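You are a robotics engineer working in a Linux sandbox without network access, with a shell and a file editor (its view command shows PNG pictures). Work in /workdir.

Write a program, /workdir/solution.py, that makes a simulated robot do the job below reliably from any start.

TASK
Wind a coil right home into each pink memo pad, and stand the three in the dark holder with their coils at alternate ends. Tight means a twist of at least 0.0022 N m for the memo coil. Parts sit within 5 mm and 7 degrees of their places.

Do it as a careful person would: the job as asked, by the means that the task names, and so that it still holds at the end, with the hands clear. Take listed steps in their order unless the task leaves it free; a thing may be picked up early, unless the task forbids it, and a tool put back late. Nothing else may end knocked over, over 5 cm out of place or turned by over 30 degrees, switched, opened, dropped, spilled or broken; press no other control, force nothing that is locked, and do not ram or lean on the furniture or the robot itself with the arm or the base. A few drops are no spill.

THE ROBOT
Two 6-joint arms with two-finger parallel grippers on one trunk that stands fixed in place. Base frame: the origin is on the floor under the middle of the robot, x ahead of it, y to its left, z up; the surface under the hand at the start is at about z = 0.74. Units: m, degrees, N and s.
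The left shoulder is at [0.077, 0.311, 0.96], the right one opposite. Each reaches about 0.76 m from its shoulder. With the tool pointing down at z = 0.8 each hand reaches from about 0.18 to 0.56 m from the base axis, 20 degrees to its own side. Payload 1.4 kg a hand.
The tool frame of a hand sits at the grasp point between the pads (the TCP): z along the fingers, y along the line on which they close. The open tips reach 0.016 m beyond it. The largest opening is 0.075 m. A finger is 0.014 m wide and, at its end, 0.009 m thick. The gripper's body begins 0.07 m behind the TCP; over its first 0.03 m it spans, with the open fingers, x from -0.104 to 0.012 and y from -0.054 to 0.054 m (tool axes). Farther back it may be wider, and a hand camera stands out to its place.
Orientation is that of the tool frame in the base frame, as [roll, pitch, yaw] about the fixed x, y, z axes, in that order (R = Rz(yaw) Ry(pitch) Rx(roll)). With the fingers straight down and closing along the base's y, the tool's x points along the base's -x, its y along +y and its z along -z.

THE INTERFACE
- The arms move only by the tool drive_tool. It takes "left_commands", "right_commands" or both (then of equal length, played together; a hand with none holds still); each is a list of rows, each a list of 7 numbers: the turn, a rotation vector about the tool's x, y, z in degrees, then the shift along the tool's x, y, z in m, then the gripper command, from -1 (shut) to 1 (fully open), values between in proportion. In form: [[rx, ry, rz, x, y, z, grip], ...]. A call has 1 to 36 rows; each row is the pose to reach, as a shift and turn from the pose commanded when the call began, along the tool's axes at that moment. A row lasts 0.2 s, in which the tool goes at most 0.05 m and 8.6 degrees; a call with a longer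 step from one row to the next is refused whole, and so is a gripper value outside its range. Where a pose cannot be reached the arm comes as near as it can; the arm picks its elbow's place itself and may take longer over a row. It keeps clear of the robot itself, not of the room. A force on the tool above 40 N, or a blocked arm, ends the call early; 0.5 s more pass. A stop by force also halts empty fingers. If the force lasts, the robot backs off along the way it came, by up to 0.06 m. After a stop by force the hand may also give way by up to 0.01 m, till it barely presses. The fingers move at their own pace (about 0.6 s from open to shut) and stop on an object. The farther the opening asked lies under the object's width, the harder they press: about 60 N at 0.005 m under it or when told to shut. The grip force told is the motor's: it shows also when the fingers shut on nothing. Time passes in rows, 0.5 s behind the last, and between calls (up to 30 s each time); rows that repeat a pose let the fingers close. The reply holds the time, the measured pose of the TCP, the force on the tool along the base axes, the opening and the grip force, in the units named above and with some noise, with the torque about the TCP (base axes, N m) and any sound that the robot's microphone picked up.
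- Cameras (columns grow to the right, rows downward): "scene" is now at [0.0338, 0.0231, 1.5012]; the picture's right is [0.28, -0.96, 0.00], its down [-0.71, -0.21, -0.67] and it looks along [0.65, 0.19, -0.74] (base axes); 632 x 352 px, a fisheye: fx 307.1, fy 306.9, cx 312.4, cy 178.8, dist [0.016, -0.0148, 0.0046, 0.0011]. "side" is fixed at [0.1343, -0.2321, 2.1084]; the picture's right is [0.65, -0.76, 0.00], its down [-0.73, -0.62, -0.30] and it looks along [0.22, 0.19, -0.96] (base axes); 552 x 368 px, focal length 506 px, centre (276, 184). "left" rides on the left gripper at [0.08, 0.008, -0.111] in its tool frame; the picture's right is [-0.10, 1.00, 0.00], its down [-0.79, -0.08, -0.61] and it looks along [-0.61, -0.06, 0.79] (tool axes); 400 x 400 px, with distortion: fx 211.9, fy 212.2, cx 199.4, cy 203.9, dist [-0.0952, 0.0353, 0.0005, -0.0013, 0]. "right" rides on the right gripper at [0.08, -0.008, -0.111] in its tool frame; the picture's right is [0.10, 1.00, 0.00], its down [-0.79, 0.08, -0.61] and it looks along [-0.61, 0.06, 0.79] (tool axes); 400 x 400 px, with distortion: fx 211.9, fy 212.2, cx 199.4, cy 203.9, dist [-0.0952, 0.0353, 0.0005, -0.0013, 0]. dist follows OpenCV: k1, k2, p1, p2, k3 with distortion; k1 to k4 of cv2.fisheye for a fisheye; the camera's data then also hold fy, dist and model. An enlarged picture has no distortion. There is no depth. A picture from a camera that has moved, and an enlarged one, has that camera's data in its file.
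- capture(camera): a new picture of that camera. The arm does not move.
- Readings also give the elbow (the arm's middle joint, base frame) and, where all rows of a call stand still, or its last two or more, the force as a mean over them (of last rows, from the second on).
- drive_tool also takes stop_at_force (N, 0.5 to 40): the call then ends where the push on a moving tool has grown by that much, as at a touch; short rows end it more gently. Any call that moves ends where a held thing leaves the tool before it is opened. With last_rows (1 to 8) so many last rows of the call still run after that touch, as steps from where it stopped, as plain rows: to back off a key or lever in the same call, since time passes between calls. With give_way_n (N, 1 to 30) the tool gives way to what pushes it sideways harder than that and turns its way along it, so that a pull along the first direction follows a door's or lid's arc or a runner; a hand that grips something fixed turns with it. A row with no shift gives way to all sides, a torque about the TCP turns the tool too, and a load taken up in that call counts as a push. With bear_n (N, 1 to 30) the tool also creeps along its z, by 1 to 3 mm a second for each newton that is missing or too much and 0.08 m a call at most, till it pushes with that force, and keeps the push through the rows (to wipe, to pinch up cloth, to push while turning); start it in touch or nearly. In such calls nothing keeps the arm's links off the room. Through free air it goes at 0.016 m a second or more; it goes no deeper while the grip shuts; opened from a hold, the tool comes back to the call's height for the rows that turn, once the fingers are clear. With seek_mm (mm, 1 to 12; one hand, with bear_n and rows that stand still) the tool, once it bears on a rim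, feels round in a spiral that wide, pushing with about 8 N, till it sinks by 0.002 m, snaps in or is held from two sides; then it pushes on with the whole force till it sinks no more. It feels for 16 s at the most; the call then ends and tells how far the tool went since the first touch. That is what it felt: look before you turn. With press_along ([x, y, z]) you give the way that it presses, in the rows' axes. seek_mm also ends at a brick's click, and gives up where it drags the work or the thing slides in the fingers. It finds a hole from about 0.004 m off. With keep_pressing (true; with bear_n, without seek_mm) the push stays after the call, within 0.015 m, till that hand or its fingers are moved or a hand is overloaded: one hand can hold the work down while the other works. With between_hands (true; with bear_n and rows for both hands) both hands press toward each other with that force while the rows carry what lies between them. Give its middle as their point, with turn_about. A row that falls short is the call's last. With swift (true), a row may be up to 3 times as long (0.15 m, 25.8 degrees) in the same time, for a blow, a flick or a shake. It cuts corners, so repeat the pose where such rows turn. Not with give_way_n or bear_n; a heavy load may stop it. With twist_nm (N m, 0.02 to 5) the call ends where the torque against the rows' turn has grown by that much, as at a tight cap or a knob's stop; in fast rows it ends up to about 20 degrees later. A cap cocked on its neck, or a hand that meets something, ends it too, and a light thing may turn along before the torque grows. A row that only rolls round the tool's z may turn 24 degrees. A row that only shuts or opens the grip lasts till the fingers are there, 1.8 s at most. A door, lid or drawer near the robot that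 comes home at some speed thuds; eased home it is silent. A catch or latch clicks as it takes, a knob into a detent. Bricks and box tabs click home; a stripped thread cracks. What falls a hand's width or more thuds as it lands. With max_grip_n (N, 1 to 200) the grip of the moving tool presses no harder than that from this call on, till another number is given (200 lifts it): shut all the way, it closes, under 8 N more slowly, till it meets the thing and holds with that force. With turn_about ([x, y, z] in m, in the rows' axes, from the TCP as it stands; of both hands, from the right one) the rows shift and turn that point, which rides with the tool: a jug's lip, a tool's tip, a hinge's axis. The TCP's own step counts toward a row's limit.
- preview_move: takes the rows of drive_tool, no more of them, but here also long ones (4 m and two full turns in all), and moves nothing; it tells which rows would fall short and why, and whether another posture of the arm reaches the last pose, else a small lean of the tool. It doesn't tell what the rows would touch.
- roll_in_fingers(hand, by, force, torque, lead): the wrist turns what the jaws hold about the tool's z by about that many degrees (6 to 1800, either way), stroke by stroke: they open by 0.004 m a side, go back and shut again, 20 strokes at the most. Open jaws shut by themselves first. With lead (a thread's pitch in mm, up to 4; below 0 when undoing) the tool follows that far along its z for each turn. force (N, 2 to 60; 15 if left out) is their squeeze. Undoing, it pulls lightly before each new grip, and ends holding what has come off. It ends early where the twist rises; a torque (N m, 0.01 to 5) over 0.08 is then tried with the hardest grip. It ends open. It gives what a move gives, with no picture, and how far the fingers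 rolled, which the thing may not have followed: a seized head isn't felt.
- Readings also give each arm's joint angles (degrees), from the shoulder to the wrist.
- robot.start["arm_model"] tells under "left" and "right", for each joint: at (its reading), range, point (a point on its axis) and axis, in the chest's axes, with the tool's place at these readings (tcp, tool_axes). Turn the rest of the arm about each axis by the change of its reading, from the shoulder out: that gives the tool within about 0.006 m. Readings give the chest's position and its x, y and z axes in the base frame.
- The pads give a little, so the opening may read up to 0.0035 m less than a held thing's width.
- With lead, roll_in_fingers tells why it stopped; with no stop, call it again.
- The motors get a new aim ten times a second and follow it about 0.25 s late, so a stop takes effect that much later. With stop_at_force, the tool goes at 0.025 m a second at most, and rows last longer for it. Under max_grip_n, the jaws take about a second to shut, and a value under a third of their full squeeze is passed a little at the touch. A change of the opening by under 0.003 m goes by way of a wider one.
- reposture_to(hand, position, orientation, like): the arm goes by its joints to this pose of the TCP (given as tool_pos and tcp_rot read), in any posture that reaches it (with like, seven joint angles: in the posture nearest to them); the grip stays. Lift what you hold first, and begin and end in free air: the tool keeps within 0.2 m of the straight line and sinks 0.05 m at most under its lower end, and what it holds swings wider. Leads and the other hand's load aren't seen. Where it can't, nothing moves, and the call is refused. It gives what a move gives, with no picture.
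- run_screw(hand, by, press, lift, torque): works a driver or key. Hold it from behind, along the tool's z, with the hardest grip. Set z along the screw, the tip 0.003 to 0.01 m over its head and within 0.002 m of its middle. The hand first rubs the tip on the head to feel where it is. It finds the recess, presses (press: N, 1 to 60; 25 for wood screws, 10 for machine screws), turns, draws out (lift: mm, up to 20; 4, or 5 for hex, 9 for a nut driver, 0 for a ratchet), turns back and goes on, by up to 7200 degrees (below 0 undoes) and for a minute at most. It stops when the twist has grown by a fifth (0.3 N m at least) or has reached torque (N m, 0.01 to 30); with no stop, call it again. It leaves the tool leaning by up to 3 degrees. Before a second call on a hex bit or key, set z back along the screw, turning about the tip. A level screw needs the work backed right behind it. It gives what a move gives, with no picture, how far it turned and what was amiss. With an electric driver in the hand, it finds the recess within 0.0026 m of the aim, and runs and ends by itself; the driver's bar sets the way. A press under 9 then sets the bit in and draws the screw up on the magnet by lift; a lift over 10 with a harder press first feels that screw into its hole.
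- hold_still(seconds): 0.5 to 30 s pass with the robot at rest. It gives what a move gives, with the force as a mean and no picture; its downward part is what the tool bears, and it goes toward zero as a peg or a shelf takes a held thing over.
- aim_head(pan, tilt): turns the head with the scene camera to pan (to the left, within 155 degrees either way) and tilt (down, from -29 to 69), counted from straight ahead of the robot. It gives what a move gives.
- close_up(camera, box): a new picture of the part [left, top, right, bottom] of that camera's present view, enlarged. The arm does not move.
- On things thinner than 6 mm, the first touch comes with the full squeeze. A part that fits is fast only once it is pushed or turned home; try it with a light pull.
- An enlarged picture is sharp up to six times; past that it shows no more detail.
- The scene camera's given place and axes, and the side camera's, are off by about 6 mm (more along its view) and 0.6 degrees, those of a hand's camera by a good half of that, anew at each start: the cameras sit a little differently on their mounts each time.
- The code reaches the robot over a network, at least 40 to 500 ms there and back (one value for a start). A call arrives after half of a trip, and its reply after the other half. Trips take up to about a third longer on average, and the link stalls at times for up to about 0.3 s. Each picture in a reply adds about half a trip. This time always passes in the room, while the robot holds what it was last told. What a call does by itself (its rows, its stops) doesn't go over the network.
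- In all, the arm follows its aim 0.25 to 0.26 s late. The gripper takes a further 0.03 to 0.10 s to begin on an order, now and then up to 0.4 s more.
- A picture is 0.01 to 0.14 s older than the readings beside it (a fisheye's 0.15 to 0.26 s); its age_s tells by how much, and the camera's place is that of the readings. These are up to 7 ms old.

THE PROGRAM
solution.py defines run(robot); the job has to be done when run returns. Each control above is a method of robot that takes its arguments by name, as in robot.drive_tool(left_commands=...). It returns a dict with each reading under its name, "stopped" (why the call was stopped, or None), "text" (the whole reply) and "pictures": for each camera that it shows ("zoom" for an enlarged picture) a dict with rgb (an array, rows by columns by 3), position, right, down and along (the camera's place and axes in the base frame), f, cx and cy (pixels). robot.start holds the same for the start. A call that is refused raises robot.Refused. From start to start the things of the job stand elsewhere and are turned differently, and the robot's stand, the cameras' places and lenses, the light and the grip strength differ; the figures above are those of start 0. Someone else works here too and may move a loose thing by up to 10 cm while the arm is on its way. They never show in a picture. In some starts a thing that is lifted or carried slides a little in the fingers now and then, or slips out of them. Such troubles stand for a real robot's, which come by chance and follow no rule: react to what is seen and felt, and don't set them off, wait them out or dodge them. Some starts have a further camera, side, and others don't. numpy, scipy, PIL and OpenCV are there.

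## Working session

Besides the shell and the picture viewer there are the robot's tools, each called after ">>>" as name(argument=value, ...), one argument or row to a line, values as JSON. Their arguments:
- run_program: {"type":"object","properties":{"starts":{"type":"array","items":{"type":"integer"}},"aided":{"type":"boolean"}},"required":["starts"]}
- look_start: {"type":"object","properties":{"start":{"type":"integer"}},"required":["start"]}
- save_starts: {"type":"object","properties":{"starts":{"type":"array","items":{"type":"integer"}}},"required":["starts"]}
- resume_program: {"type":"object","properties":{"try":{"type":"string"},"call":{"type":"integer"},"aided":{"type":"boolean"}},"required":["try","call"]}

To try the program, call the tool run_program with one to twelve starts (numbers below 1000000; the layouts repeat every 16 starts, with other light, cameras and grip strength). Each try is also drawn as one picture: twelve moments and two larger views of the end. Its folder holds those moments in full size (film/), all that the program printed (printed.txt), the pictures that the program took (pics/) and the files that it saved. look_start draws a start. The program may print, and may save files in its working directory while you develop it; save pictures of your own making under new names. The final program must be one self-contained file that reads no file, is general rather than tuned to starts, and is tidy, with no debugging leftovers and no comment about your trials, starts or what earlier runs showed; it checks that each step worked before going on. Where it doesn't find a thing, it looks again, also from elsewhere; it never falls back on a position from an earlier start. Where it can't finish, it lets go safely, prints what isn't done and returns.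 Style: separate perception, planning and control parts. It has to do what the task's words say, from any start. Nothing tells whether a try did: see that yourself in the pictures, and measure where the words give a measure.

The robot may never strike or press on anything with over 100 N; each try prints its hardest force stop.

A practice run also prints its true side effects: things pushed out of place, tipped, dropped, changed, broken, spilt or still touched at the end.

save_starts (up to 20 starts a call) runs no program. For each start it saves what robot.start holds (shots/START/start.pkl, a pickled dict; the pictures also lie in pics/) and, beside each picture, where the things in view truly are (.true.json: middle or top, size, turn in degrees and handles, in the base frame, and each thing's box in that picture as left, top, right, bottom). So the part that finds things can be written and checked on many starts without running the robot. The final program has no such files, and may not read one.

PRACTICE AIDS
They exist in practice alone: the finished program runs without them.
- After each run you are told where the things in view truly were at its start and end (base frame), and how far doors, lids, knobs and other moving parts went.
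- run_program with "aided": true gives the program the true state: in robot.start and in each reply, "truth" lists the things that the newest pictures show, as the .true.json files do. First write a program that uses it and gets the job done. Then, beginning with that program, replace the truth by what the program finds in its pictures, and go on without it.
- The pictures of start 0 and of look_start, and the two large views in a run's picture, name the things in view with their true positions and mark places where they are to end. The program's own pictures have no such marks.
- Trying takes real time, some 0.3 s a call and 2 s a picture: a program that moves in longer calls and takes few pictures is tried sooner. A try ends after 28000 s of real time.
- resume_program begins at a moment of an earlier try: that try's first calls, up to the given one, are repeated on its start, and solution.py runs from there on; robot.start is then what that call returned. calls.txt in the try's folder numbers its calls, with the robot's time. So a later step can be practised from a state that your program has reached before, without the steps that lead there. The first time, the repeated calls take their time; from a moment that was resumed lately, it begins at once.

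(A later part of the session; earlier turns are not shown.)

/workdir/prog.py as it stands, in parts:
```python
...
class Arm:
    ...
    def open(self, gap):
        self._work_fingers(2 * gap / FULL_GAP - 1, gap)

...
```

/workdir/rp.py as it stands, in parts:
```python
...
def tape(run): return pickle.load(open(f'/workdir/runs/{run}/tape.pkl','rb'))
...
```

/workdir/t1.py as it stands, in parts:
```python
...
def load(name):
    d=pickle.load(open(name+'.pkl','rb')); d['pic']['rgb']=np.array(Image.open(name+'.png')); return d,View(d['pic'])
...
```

```bash
cd /workdir && cat ph3.py; python3 - <<'E'
import pickle,numpy as np
for run in ('033_start0','033_start28','033_start4'):
    t=pickle.load(open(f'runs/{run}/tape.pkl','rb'))
    p0=[x['centre'] for x in t[0][2]['truth'] if 'pad' in x['name']]
    for k,p in enumerate(sorted(p0,key=lambda c:c[1])):
        seq=[]
        for i,(n,kw,r) in enumerate(t):
            for x in r.get('truth',[]) or []:
                if 'coil' in x['name'] and abs(x['centre'][0]-(p[0]-.044))<.006 and abs(x['centre'][1]-p[1])<.004 and x['centre'][2]<0.80:
                    key=[v for kk,v in x.items() if 'yaw' in kk or 'turn' in kk][0]
                    v=(round(key),x['centre'][2])
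                    if not seq or seq[-1][1]!=v: seq.append([i,v,1])
                    else: seq[-1][2]+=1
        print(run,k,[(s[0],*s[1],s[2]) for s in seq][:6])
E
grep -h "^ *wind\|^bind" runs/033_start0/log.txt | tail -22 | tr '\n' ';'
```

```text
"""ph3.py PREFIX : every backward turn (>=1.5 deg) of a coil that was home"""
import sys,re,glob
n=0
for f in sorted(glob.glob(f'/workdir/runs/{sys.argv[1]}*/log.txt')):
    hist={0:[],1:[],2:[]}; ctx=''
    for l in open(f):
        if re.match(r'(bind|take|tipping|   home|   wind)',l): ctx=re.sub(r'\s+',' ',l.rstrip())[:48]
        if 'truth' in l:
            th=re.findall(r'(pad|coil) \[([-\d.]+), ([-\d.]+), ([-\d.]+)\] y([-\d.]+) t(\d+)',l)
            pads=[tuple(map(float,t[1:])) for t in th if t[0]=='pad']; coils=[tuple(map(float,t[1:])) for t in th if t[0]=='coil']
            if len(pads)==3 and len(coils)==3:
                for k in range(3):
                    c,p=coils[k],pads[k]
                    if p[4]<10 and abs(((p[0]-c[0])**2+(p[1]-c[1])**2)**.5-.044)<.003 and c[2]-p[2]<0.0135:
                        hist[k].append(((c[3]-p[3]+180)%360-180,ctx))
    for k,h in hist.items():
        if not h: continue
        n+=1; best=h[0][0]; 
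        for ph,ctx in h:
            if ph-best>=2.5: print(f.split('/')[-2],k,best,'->',ph,ctx); best=ph
            best=min(best,ph)
        if -67<h[-1][0]<-55: print(f.split('/')[-2],k,'seq',[int(p) for p,_ in h[:6]],[c for _,c in h[:4]])
print(n,'coils')
033_start0 0 [(139, 154, 0.798, 6), (145, 34, 0.795, 5), (150, 34, 0.796, 1), (151, -86, 0.795, 1), (152, -85, 0.792, 4), (156, -85, 0.794, 1)]
033_start0 1 [(257, -155, 0.798, 4), (262, 4, 0.795, 1), (263, 4, 0.794, 4), (267, 4, 0.796, 1), (268, -71, 0.792, 6), (274, -71, 0.793, 1)]
033_start0 2 [(356, -76, 0.799, 5), (361, -93, 0.799, 1), (362, 67, 0.797, 1), (363, 67, 0.794, 4), (367, 62, 0.794, 1), (368, -32, 0.794, 1)]
033_start28 0 [(130, -157, 0.798, 4), (134, -158, 0.799, 1), (135, 62, 0.798, 1), (136, 62, 0.795, 5), (141, -77, 0.793, 1), (142, -77, 0.792, 5)]
033_start28 1 [(230, -120, 0.799, 4), (234, -138, 0.799, 1), (235, 22, 0.797, 1), (236, 23, 0.794, 4), (240, 22, 0.796, 1), (241, -69, 0.795, 1)]
033_start28 2 [(327, -77, 0.799, 4), (331, -87, 0.799, 1), (332, 73, 0.795, 5), (337, 65, 0.794, 1), (338, -30, 0.794, 1), (339, -30, 0.792, 5)]
033_start4 0 [(119, -171, 0.799, 1), (120, -171, 0.798, 4), (124, -172, 0.798, 1), (125, -2, 0.794, 6), (131, -69, 0.793, 1), (132, -69, 0.792, 11)]
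033_start4 1 [(229, 75, 0.796, 1), (230, 75, 0.795, 4), (234, 57, 0.796, 1), (235, -69, 0.794, 1), (236, -69, 0.792, 4), (240, -68, 0.793, 1)]
033_start4 2 [(326, 71, 0.795, 5), (331, 60, 0.796, 1), (332, -71, 0.793, 1), (333, -71, 0.792, 4), (337, -70, 0.792, 1), (338, -71, 0.793, 1)]
   wind 1330 961 120;   wind 961 602 120;   wind 602 245 120;   wind 245 97 120;   wind 97 -26 120;   wind -26 -18 120;bind coil 2 pad 2 Strokes(lean=15, first=70, last=-130);   wind 2394 1769 200;   wind 1769 1143 200;   wind 1143 510 200;   wind 510 303 200;   wind 303 91 200;   wind 91 1 200;   wind 1 5 200;bind coil 3 pad 3 Strokes(lean=15, first=80, last=-120);   wind 2411 1804 200;   wind 1804 1178 200;   wind 1178 563 200;   wind 563 341 200;   wind 341 98 200;   wind 98 8 200;   wind 8 17 200;
```

View /workdir/runs/035_start64/film.png

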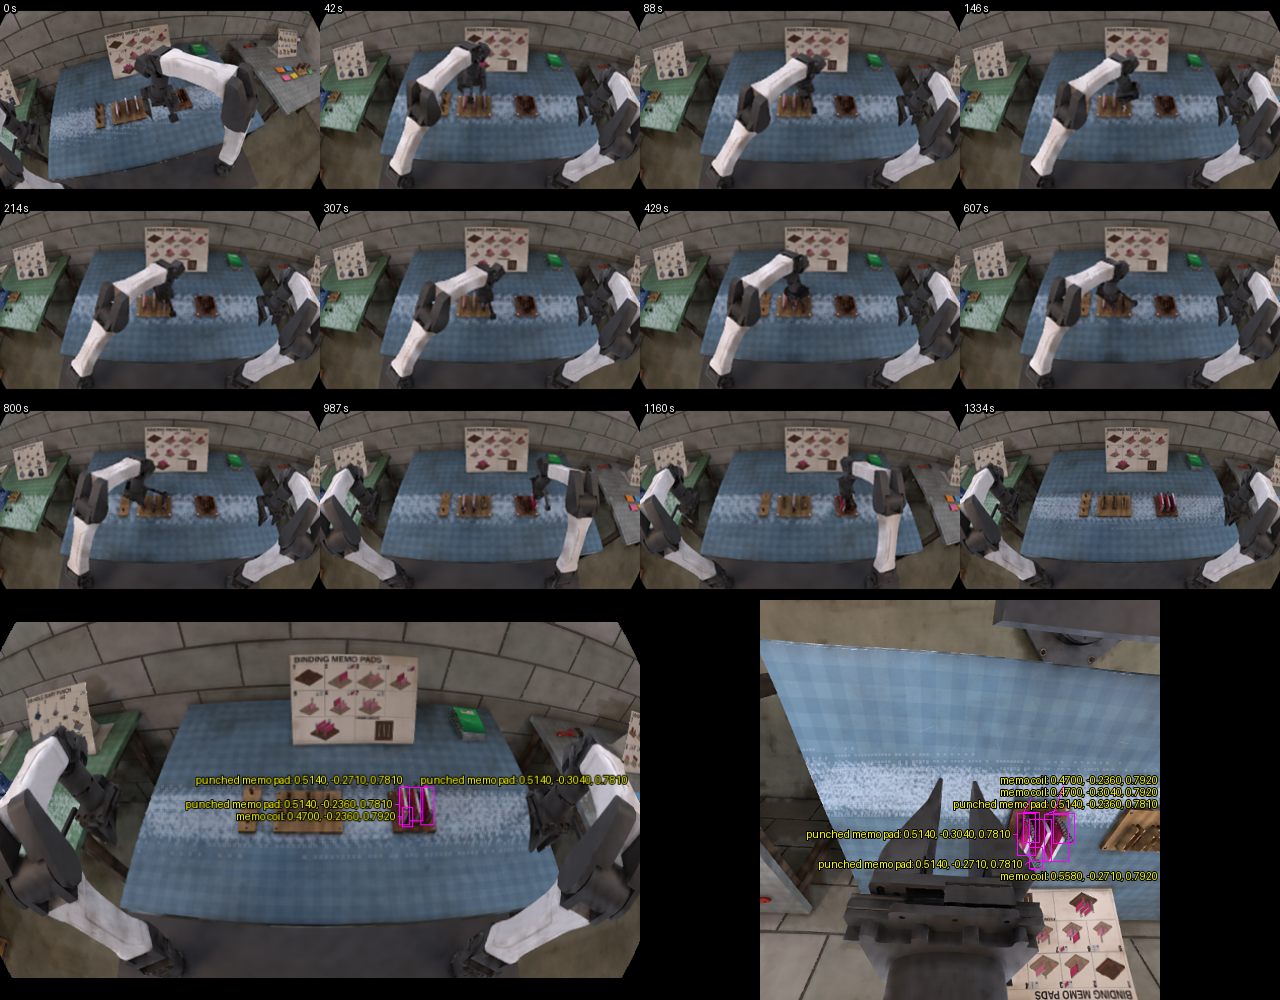

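>>> run_program(
  starts=[72,73,74,75,76,77,78,79,80,81,82,83],
)

```text
start 72: the program ran to its end; ended at 1556 s after 568 calls; force stops 0; side effects: none; picture: runs/036_start72/film.png
truly, at the start (base frame, m): punched memo pad middle [0.515, 0.025, 0.781], turned 0.0 degrees; punched memo pad middle [0.515, 0.08, 0.781], turned 0.0 degrees; punched memo pad middle [0.515, 0.135, 0.781], turned 0.0 degrees; memo coil middle [0.475, 0.25, 0.79], turned -90.0 degrees; memo coil middle [0.525, 0.25, 0.79], turned -90.0 degrees; memo coil middle [0.575, 0.25, 0.79], turned -90.0 degrees
truly, at the end (base frame, m): punched memo pad middle [0.513, -0.254, 0.781], turned 0.0 degrees; punched memo pad middle [0.516, -0.221, 0.781], turned 180.0 degrees; punched memo pad middle [0.515, -0.186, 0.781], turned 0.0 degrees; memo coil middle [0.469, -0.254, 0.792], turned -65.0 degrees; memo coil middle [0.56, -0.221, 0.792], turned 111.0 degrees; memo coil middle [0.471, -0.186, 0.792], turned -70.0 degrees
Trying again: coil 1 did not enter pad 1
Done: three bound pads stand in the holder.

start 73: the program ran to its end; ended at 1488 s after 557 calls; force stops 0; side effects: none; picture: runs/036_start73/film.png
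truly, at the start (base frame, m): punched memo pad middle [0.515, 0.025, 0.781], turned 0.0 degrees; punched memo pad middle [0.515, 0.08, 0.781], turned 0.0 degrees; punched memo pad middle [0.515, 0.135, 0.781], turned 0.0 degrees; memo coil middle [0.475, 0.25, 0.79], turned -90.0 degrees; memo coil middle [0.525, 0.25, 0.79], turned -90.0 degrees; memo coil middle [0.575, 0.25, 0.79], turned -90.0 degrees
truly, at the end (base frame, m): punched memo pad middle [0.514, -0.254, 0.781], turned 0.0 degrees; punched memo pad middle [0.515, -0.219, 0.781], turned -180.0 degrees; punched memo pad middle [0.515, -0.186, 0.781], turned 0.0 degrees; memo coil middle [0.47, -0.254, 0.792], turned -69.0 degrees; memo coil middle [0.559, -0.219, 0.792], turned 110.0 degrees; memo coil middle [0.471, -0.186, 0.792], turned -70.0 degrees
Done: three bound pads stand in the holder.

start 74: the program ran to its end; ended at 1487 s after 542 calls; force stops 0; side effects: none; picture: runs/036_start74/film.png
truly, at the start (base frame, m): punched memo pad middle [0.465, 0.125, 0.781], turned 0.0 degrees; punched memo pad middle [0.465, 0.18, 0.781], turned 0.0 degrees; punched memo pad middle [0.465, 0.235, 0.781], turned 0.0 degrees; memo coil middle [0.425, 0.35, 0.79], turned -90.0 degrees; memo coil middle [0.475, 0.35, 0.79], turned -90.0 degrees; memo coil middle [0.525, 0.35, 0.79], turned -90.0 degrees
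truly, at the end (base frame, m): punched memo pad middle [0.463, -0.154, 0.781], turned 0.0 degrees; punched memo pad middle [0.467, -0.121, 0.781], turned -180.0 degrees; punched memo pad middle [0.464, -0.086, 0.781], turned 0.0 degrees; memo coil middle [0.419, -0.154, 0.792], turned -70.0 degrees; memo coil middle [0.511, -0.121, 0.792], turned 110.0 degrees; memo coil middle [0.42, -0.086, 0.792], turned -69.0 degrees
Done: three bound pads stand in the holder.

start 75: the program ran to its end; ended at 1559 s after 554 calls; force stops 0; side effects: none; picture: runs/036_start75/film.png
truly, at the start (base frame, m): punched memo pad middle [0.515, 0.025, 0.781], turned 0.0 degrees; punched memo pad middle [0.515, 0.08, 0.781], turned 0.0 degrees; punched memo pad middle [0.515, 0.135, 0.781], turned 0.0 degrees; memo coil middle [0.475, 0.25, 0.79], turned -90.0 degrees; memo coil middle [0.525, 0.25, 0.79], turned -90.0 degrees; memo coil middle [0.575, 0.25, 0.79], turned -90.0 degrees
truly, at the end (base frame, m): punched memo pad middle [0.514, -0.254, 0.781], turned 0.0 degrees; punched memo pad middle [0.514, -0.22, 0.781], turned 180.0 degrees; punched memo pad middle [0.515, -0.186, 0.781], turned -1.0 degrees; memo coil middle [0.47, -0.254, 0.792], turned -69.0 degrees; memo coil middle [0.558, -0.22, 0.792], turned 110.0 degrees; memo coil middle [0.471, -0.186, 0.792], turned -63.0 degrees
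Done: three bound pads stand in the holder.

start 76: the program ran to its end; ended at 1487 s after 589 calls; force stops 0; side effects: none; picture: runs/036_start76/film.png
truly, at the start (base frame, m): punched memo pad middle [0.515, -0.025, 0.781], turned 0.0 degrees; punched memo pad middle [0.515, 0.03, 0.781], turned 0.0 degrees; punched memo pad middle [0.515, 0.085, 0.781], turned 0.0 degrees; memo coil middle [0.475, 0.2, 0.79], turned -90.0 degrees; memo coil middle [0.525, 0.2, 0.79], turned -90.0 degrees; memo coil middle [0.575, 0.2, 0.79], turned -90.0 degrees
truly, at the end (base frame, m): punched memo pad middle [0.515, -0.305, 0.781], turned 0.0 degrees; punched memo pad middle [0.516, -0.27, 0.781], turned 180.0 degrees; punched memo pad middle [0.514, -0.236, 0.781], turned -1.0 degrees; memo coil middle [0.471, -0.305, 0.792], turned -88.0 degrees; memo coil middle [0.56, -0.271, 0.792], turned 111.0 degrees; memo coil middle [0.47, -0.235, 0.792], turned -41.0 degrees
Done: three bound pads stand in the holder.

start 77: the program ran to its end; ended at 1477 s after 525 calls; force stops 0; side effects: none; picture: runs/036_start77/film.png
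truly, at the start (base frame, m): punched memo pad middle [0.465, 0.125, 0.781], turned 0.0 degrees; punched memo pad middle [0.465, 0.18, 0.781], turned 0.0 degrees; punched memo pad middle [0.465, 0.235, 0.781], turned 0.0 degrees; memo coil middle [0.425, 0.35, 0.79], turned -90.0 degrees; memo coil middle [0.475, 0.35, 0.79], turned -90.0 degrees; memo coil middle [0.525, 0.35, 0.79], turned -90.0 degrees
truly, at the end (base frame, m): punched memo pad middle [0.463, -0.154, 0.781], turned 0.0 degrees; punched memo pad middle [0.465, -0.12, 0.781], turned -180.0 degrees; punched memo pad middle [0.464, -0.086, 0.781], turned 0.0 degrees; memo coil middle [0.419, -0.154, 0.792], turned -70.0 degrees; memo coil middle [0.509, -0.12, 0.792], turned 111.0 degrees; memo coil middle [0.42, -0.086, 0.792], turned -62.0 degrees
Done: three bound pads stand in the holder.

start 78: the program ran to its end; ended at 1545 s after 527 calls; force stops 0; side effects: none; picture: runs/036_start78/film.png
truly, at the start (base frame, m): punched memo pad middle [0.515, 0.075, 0.781], turned 0.0 degrees; punched memo pad middle [0.515, 0.13, 0.781], turned 0.0 degrees; punched memo pad middle [0.515, 0.185, 0.781], turned 0.0 degrees; memo coil middle [0.475, 0.3, 0.79], turned -90.0 degrees; memo coil middle [0.525, 0.3, 0.79], turned -90.0 degrees; memo coil middle [0.575, 0.3, 0.79], turned -90.0 degrees
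truly, at the end (base frame, m): punched memo pad middle [0.514, -0.204, 0.781], turned 0.0 degrees; punched memo pad middle [0.515, -0.17, 0.781], turned -180.0 degrees; punched memo pad middle [0.514, -0.136, 0.781], turned 0.0 degrees; memo coil middle [0.47, -0.204, 0.792], turned -70.0 degrees; memo coil middle [0.559, -0.17, 0.792], turned 110.0 degrees; memo coil middle [0.47, -0.135, 0.792], turned -70.0 degrees
Done: three bound pads stand in the holder.

start 79: the program ran to its end; ended at 1457 s after 534 calls; force stops 0; side effects: none; picture: runs/036_start79/film.png
truly, at the start (base frame, m): punched memo pad middle [0.465, 0.125, 0.781], turned 0.0 degrees; punched memo pad middle [0.465, 0.18, 0.781], turned 0.0 degrees; punched memo pad middle [0.465, 0.235, 0.781], turned 0.0 degrees; memo coil middle [0.425, 0.35, 0.79], turned -90.0 degrees; memo coil middle [0.475, 0.35, 0.79], turned -90.0 degrees; memo coil middle [0.525, 0.35, 0.79], turned -90.0 degrees
truly, at the end (base frame, m): punched memo pad middle [0.465, -0.155, 0.781], turned 0.0 degrees; punched memo pad middle [0.465, -0.121, 0.781], turned 180.0 degrees; punched memo pad middle [0.464, -0.086, 0.781], turned 0.0 degrees; memo coil middle [0.421, -0.155, 0.792], turned -70.0 degrees; memo coil middle [0.509, -0.121, 0.792], turned 110.0 degrees; memo coil middle [0.42, -0.086, 0.792], turned -70.0 degrees
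Done: three bound pads stand in the holder.

start 80: the program ran to its end; ended at 1657 s after 611 calls; force stops 0; side effects: none; picture: runs/036_start80/film.png
truly, at the start (base frame, m): punched memo pad middle [0.515, -0.025, 0.781], turned 0.0 degrees; punched memo pad middle [0.515, 0.03, 0.781], turned 0.0 degrees; punched memo pad middle [0.515, 0.085, 0.781], turned 0.0 degrees; memo coil middle [0.475, 0.2, 0.79], turned -90.0 degrees; memo coil middle [0.525, 0.2, 0.79], turned -90.0 degrees; memo coil middle [0.575, 0.2, 0.79], turned -90.0 degrees
truly, at the end (base frame, m): punched memo pad middle [0.515, -0.304, 0.781], turned 0.0 degrees; punched memo pad middle [0.515, -0.271, 0.781], turned -180.0 degrees; punched memo pad middle [0.514, -0.236, 0.781], turned 0.0 degrees; memo coil middle [0.471, -0.304, 0.792], turned -84.0 degrees; memo coil middle [0.559, -0.271, 0.792], turned 111.0 degrees; memo coil middle [0.47, -0.237, 0.792], turned -31.0 degrees
Done: three bound pads stand in the holder.

start 81: the program ran to its end; ended at 1548 s after 572 calls; force stops 0; side effects: none; picture: runs/036_start81/film.png
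truly, at the start (base frame, m): punched memo pad middle [0.515, -0.025, 0.781], turned 0.0 degrees; punched memo pad middle [0.515, 0.03, 0.781], turned 0.0 degrees; punched memo pad middle [0.515, 0.085, 0.781], turned 0.0 degrees; memo coil middle [0.475, 0.2, 0.79], turned -90.0 degrees; memo coil middle [0.525, 0.2, 0.79], turned -90.0 degrees; memo coil middle [0.575, 0.2, 0.79], turned -90.0 degrees; leaflet middle [0.74, -0.173, 0.873], turned -88.0 degrees
truly, at the end (base frame, m): punched memo pad middle [0.515, -0.304, 0.781], turned 0.0 degrees; punched memo pad middle [0.514, -0.271, 0.781], turned -180.0 degrees; punched memo pad middle [0.515, -0.236, 0.781], turned -1.0 degrees; memo coil middle [0.471, -0.304, 0.792], turned -78.0 degrees; memo coil middle [0.558, -0.271, 0.792], turned 111.0 degrees; memo coil middle [0.471, -0.236, 0.792], turned -70.0 degrees
Done: three bound pads stand in the holder.

start 82: the program ran to its end; ended at 1474 s after 536 calls; force stops 0; side effects: none; picture: runs/036_start82/film.png
truly, at the start (base frame, m): punched memo pad middle [0.515, 0.025, 0.781], turned 0.0 degrees; punched memo pad middle [0.515, 0.08, 0.781], turned 0.0 degrees; punched memo pad middle [0.515, 0.135, 0.781], turned 0.0 degrees; memo coil middle [0.475, 0.25, 0.79], turned -90.0 degrees; memo coil middle [0.525, 0.25, 0.79], turned -90.0 degrees; memo coil middle [0.575, 0.25, 0.79], turned -90.0 degrees
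truly, at the end (base frame, m): punched memo pad middle [0.514, -0.254, 0.781], turned -1.0 degrees; punched memo pad middle [0.516, -0.221, 0.781], turned 180.0 degrees; punched memo pad middle [0.514, -0.186, 0.781], turned 0.0 degrees; memo coil middle [0.47, -0.253, 0.792], turned -70.0 degrees; memo coil middle [0.56, -0.221, 0.792], turned 110.0 degrees; memo coil middle [0.47, -0.185, 0.792], turned -70.0 degrees
Done: three bound pads stand in the holder.

start 83: the program ran to its end; ended at 1573 s after 572 calls; force stops 0; side effects: none; picture: runs/036_start83/film.png
truly, at the start (base frame, m): punched memo pad middle [0.515, 0.075, 0.781], turned 0.0 degrees; punched memo pad middle [0.515, 0.13, 0.781], turned 0.0 degrees; punched memo pad middle [0.515, 0.185, 0.781], turned 0.0 degrees; memo coil middle [0.475, 0.3, 0.79], turned -90.0 degrees; memo coil middle [0.525, 0.3, 0.79], turned -90.0 degrees; memo coil middle [0.575, 0.3, 0.79], turned -90.0 degrees
truly, at the end (base frame, m): punched memo pad middle [0.515, -0.204, 0.781], turned 0.0 degrees; punched memo pad middle [0.514, -0.17, 0.781], turned 180.0 degrees; punched memo pad middle [0.515, -0.136, 0.781], turned 0.0 degrees; memo coil middle [0.471, -0.204, 0.792], turned -70.0 degrees; memo coil middle [0.558, -0.17, 0.792], turned 113.0 degrees; memo coil middle [0.471, -0.136, 0.792], turned -70.0 degrees
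Done: three bound pads stand in the holder.
```

```bash
cd /workdir && md5sum solution.py final_v2.py runs/036_start83/solution.py && cat runs/03[56]_start*/printed.txt | sort | uniq -c
```

```text
706987e271068e58fc3607d6c8567bfc  solution.py
706987e271068e58fc3607d6c8567bfc  final_v2.py
706987e271068e58fc3607d6c8567bfc  runs/036_start83/solution.py
     24 Done: three bound pads stand in the holder.
      1 Trying again: coil 1 did not enter pad 1
```

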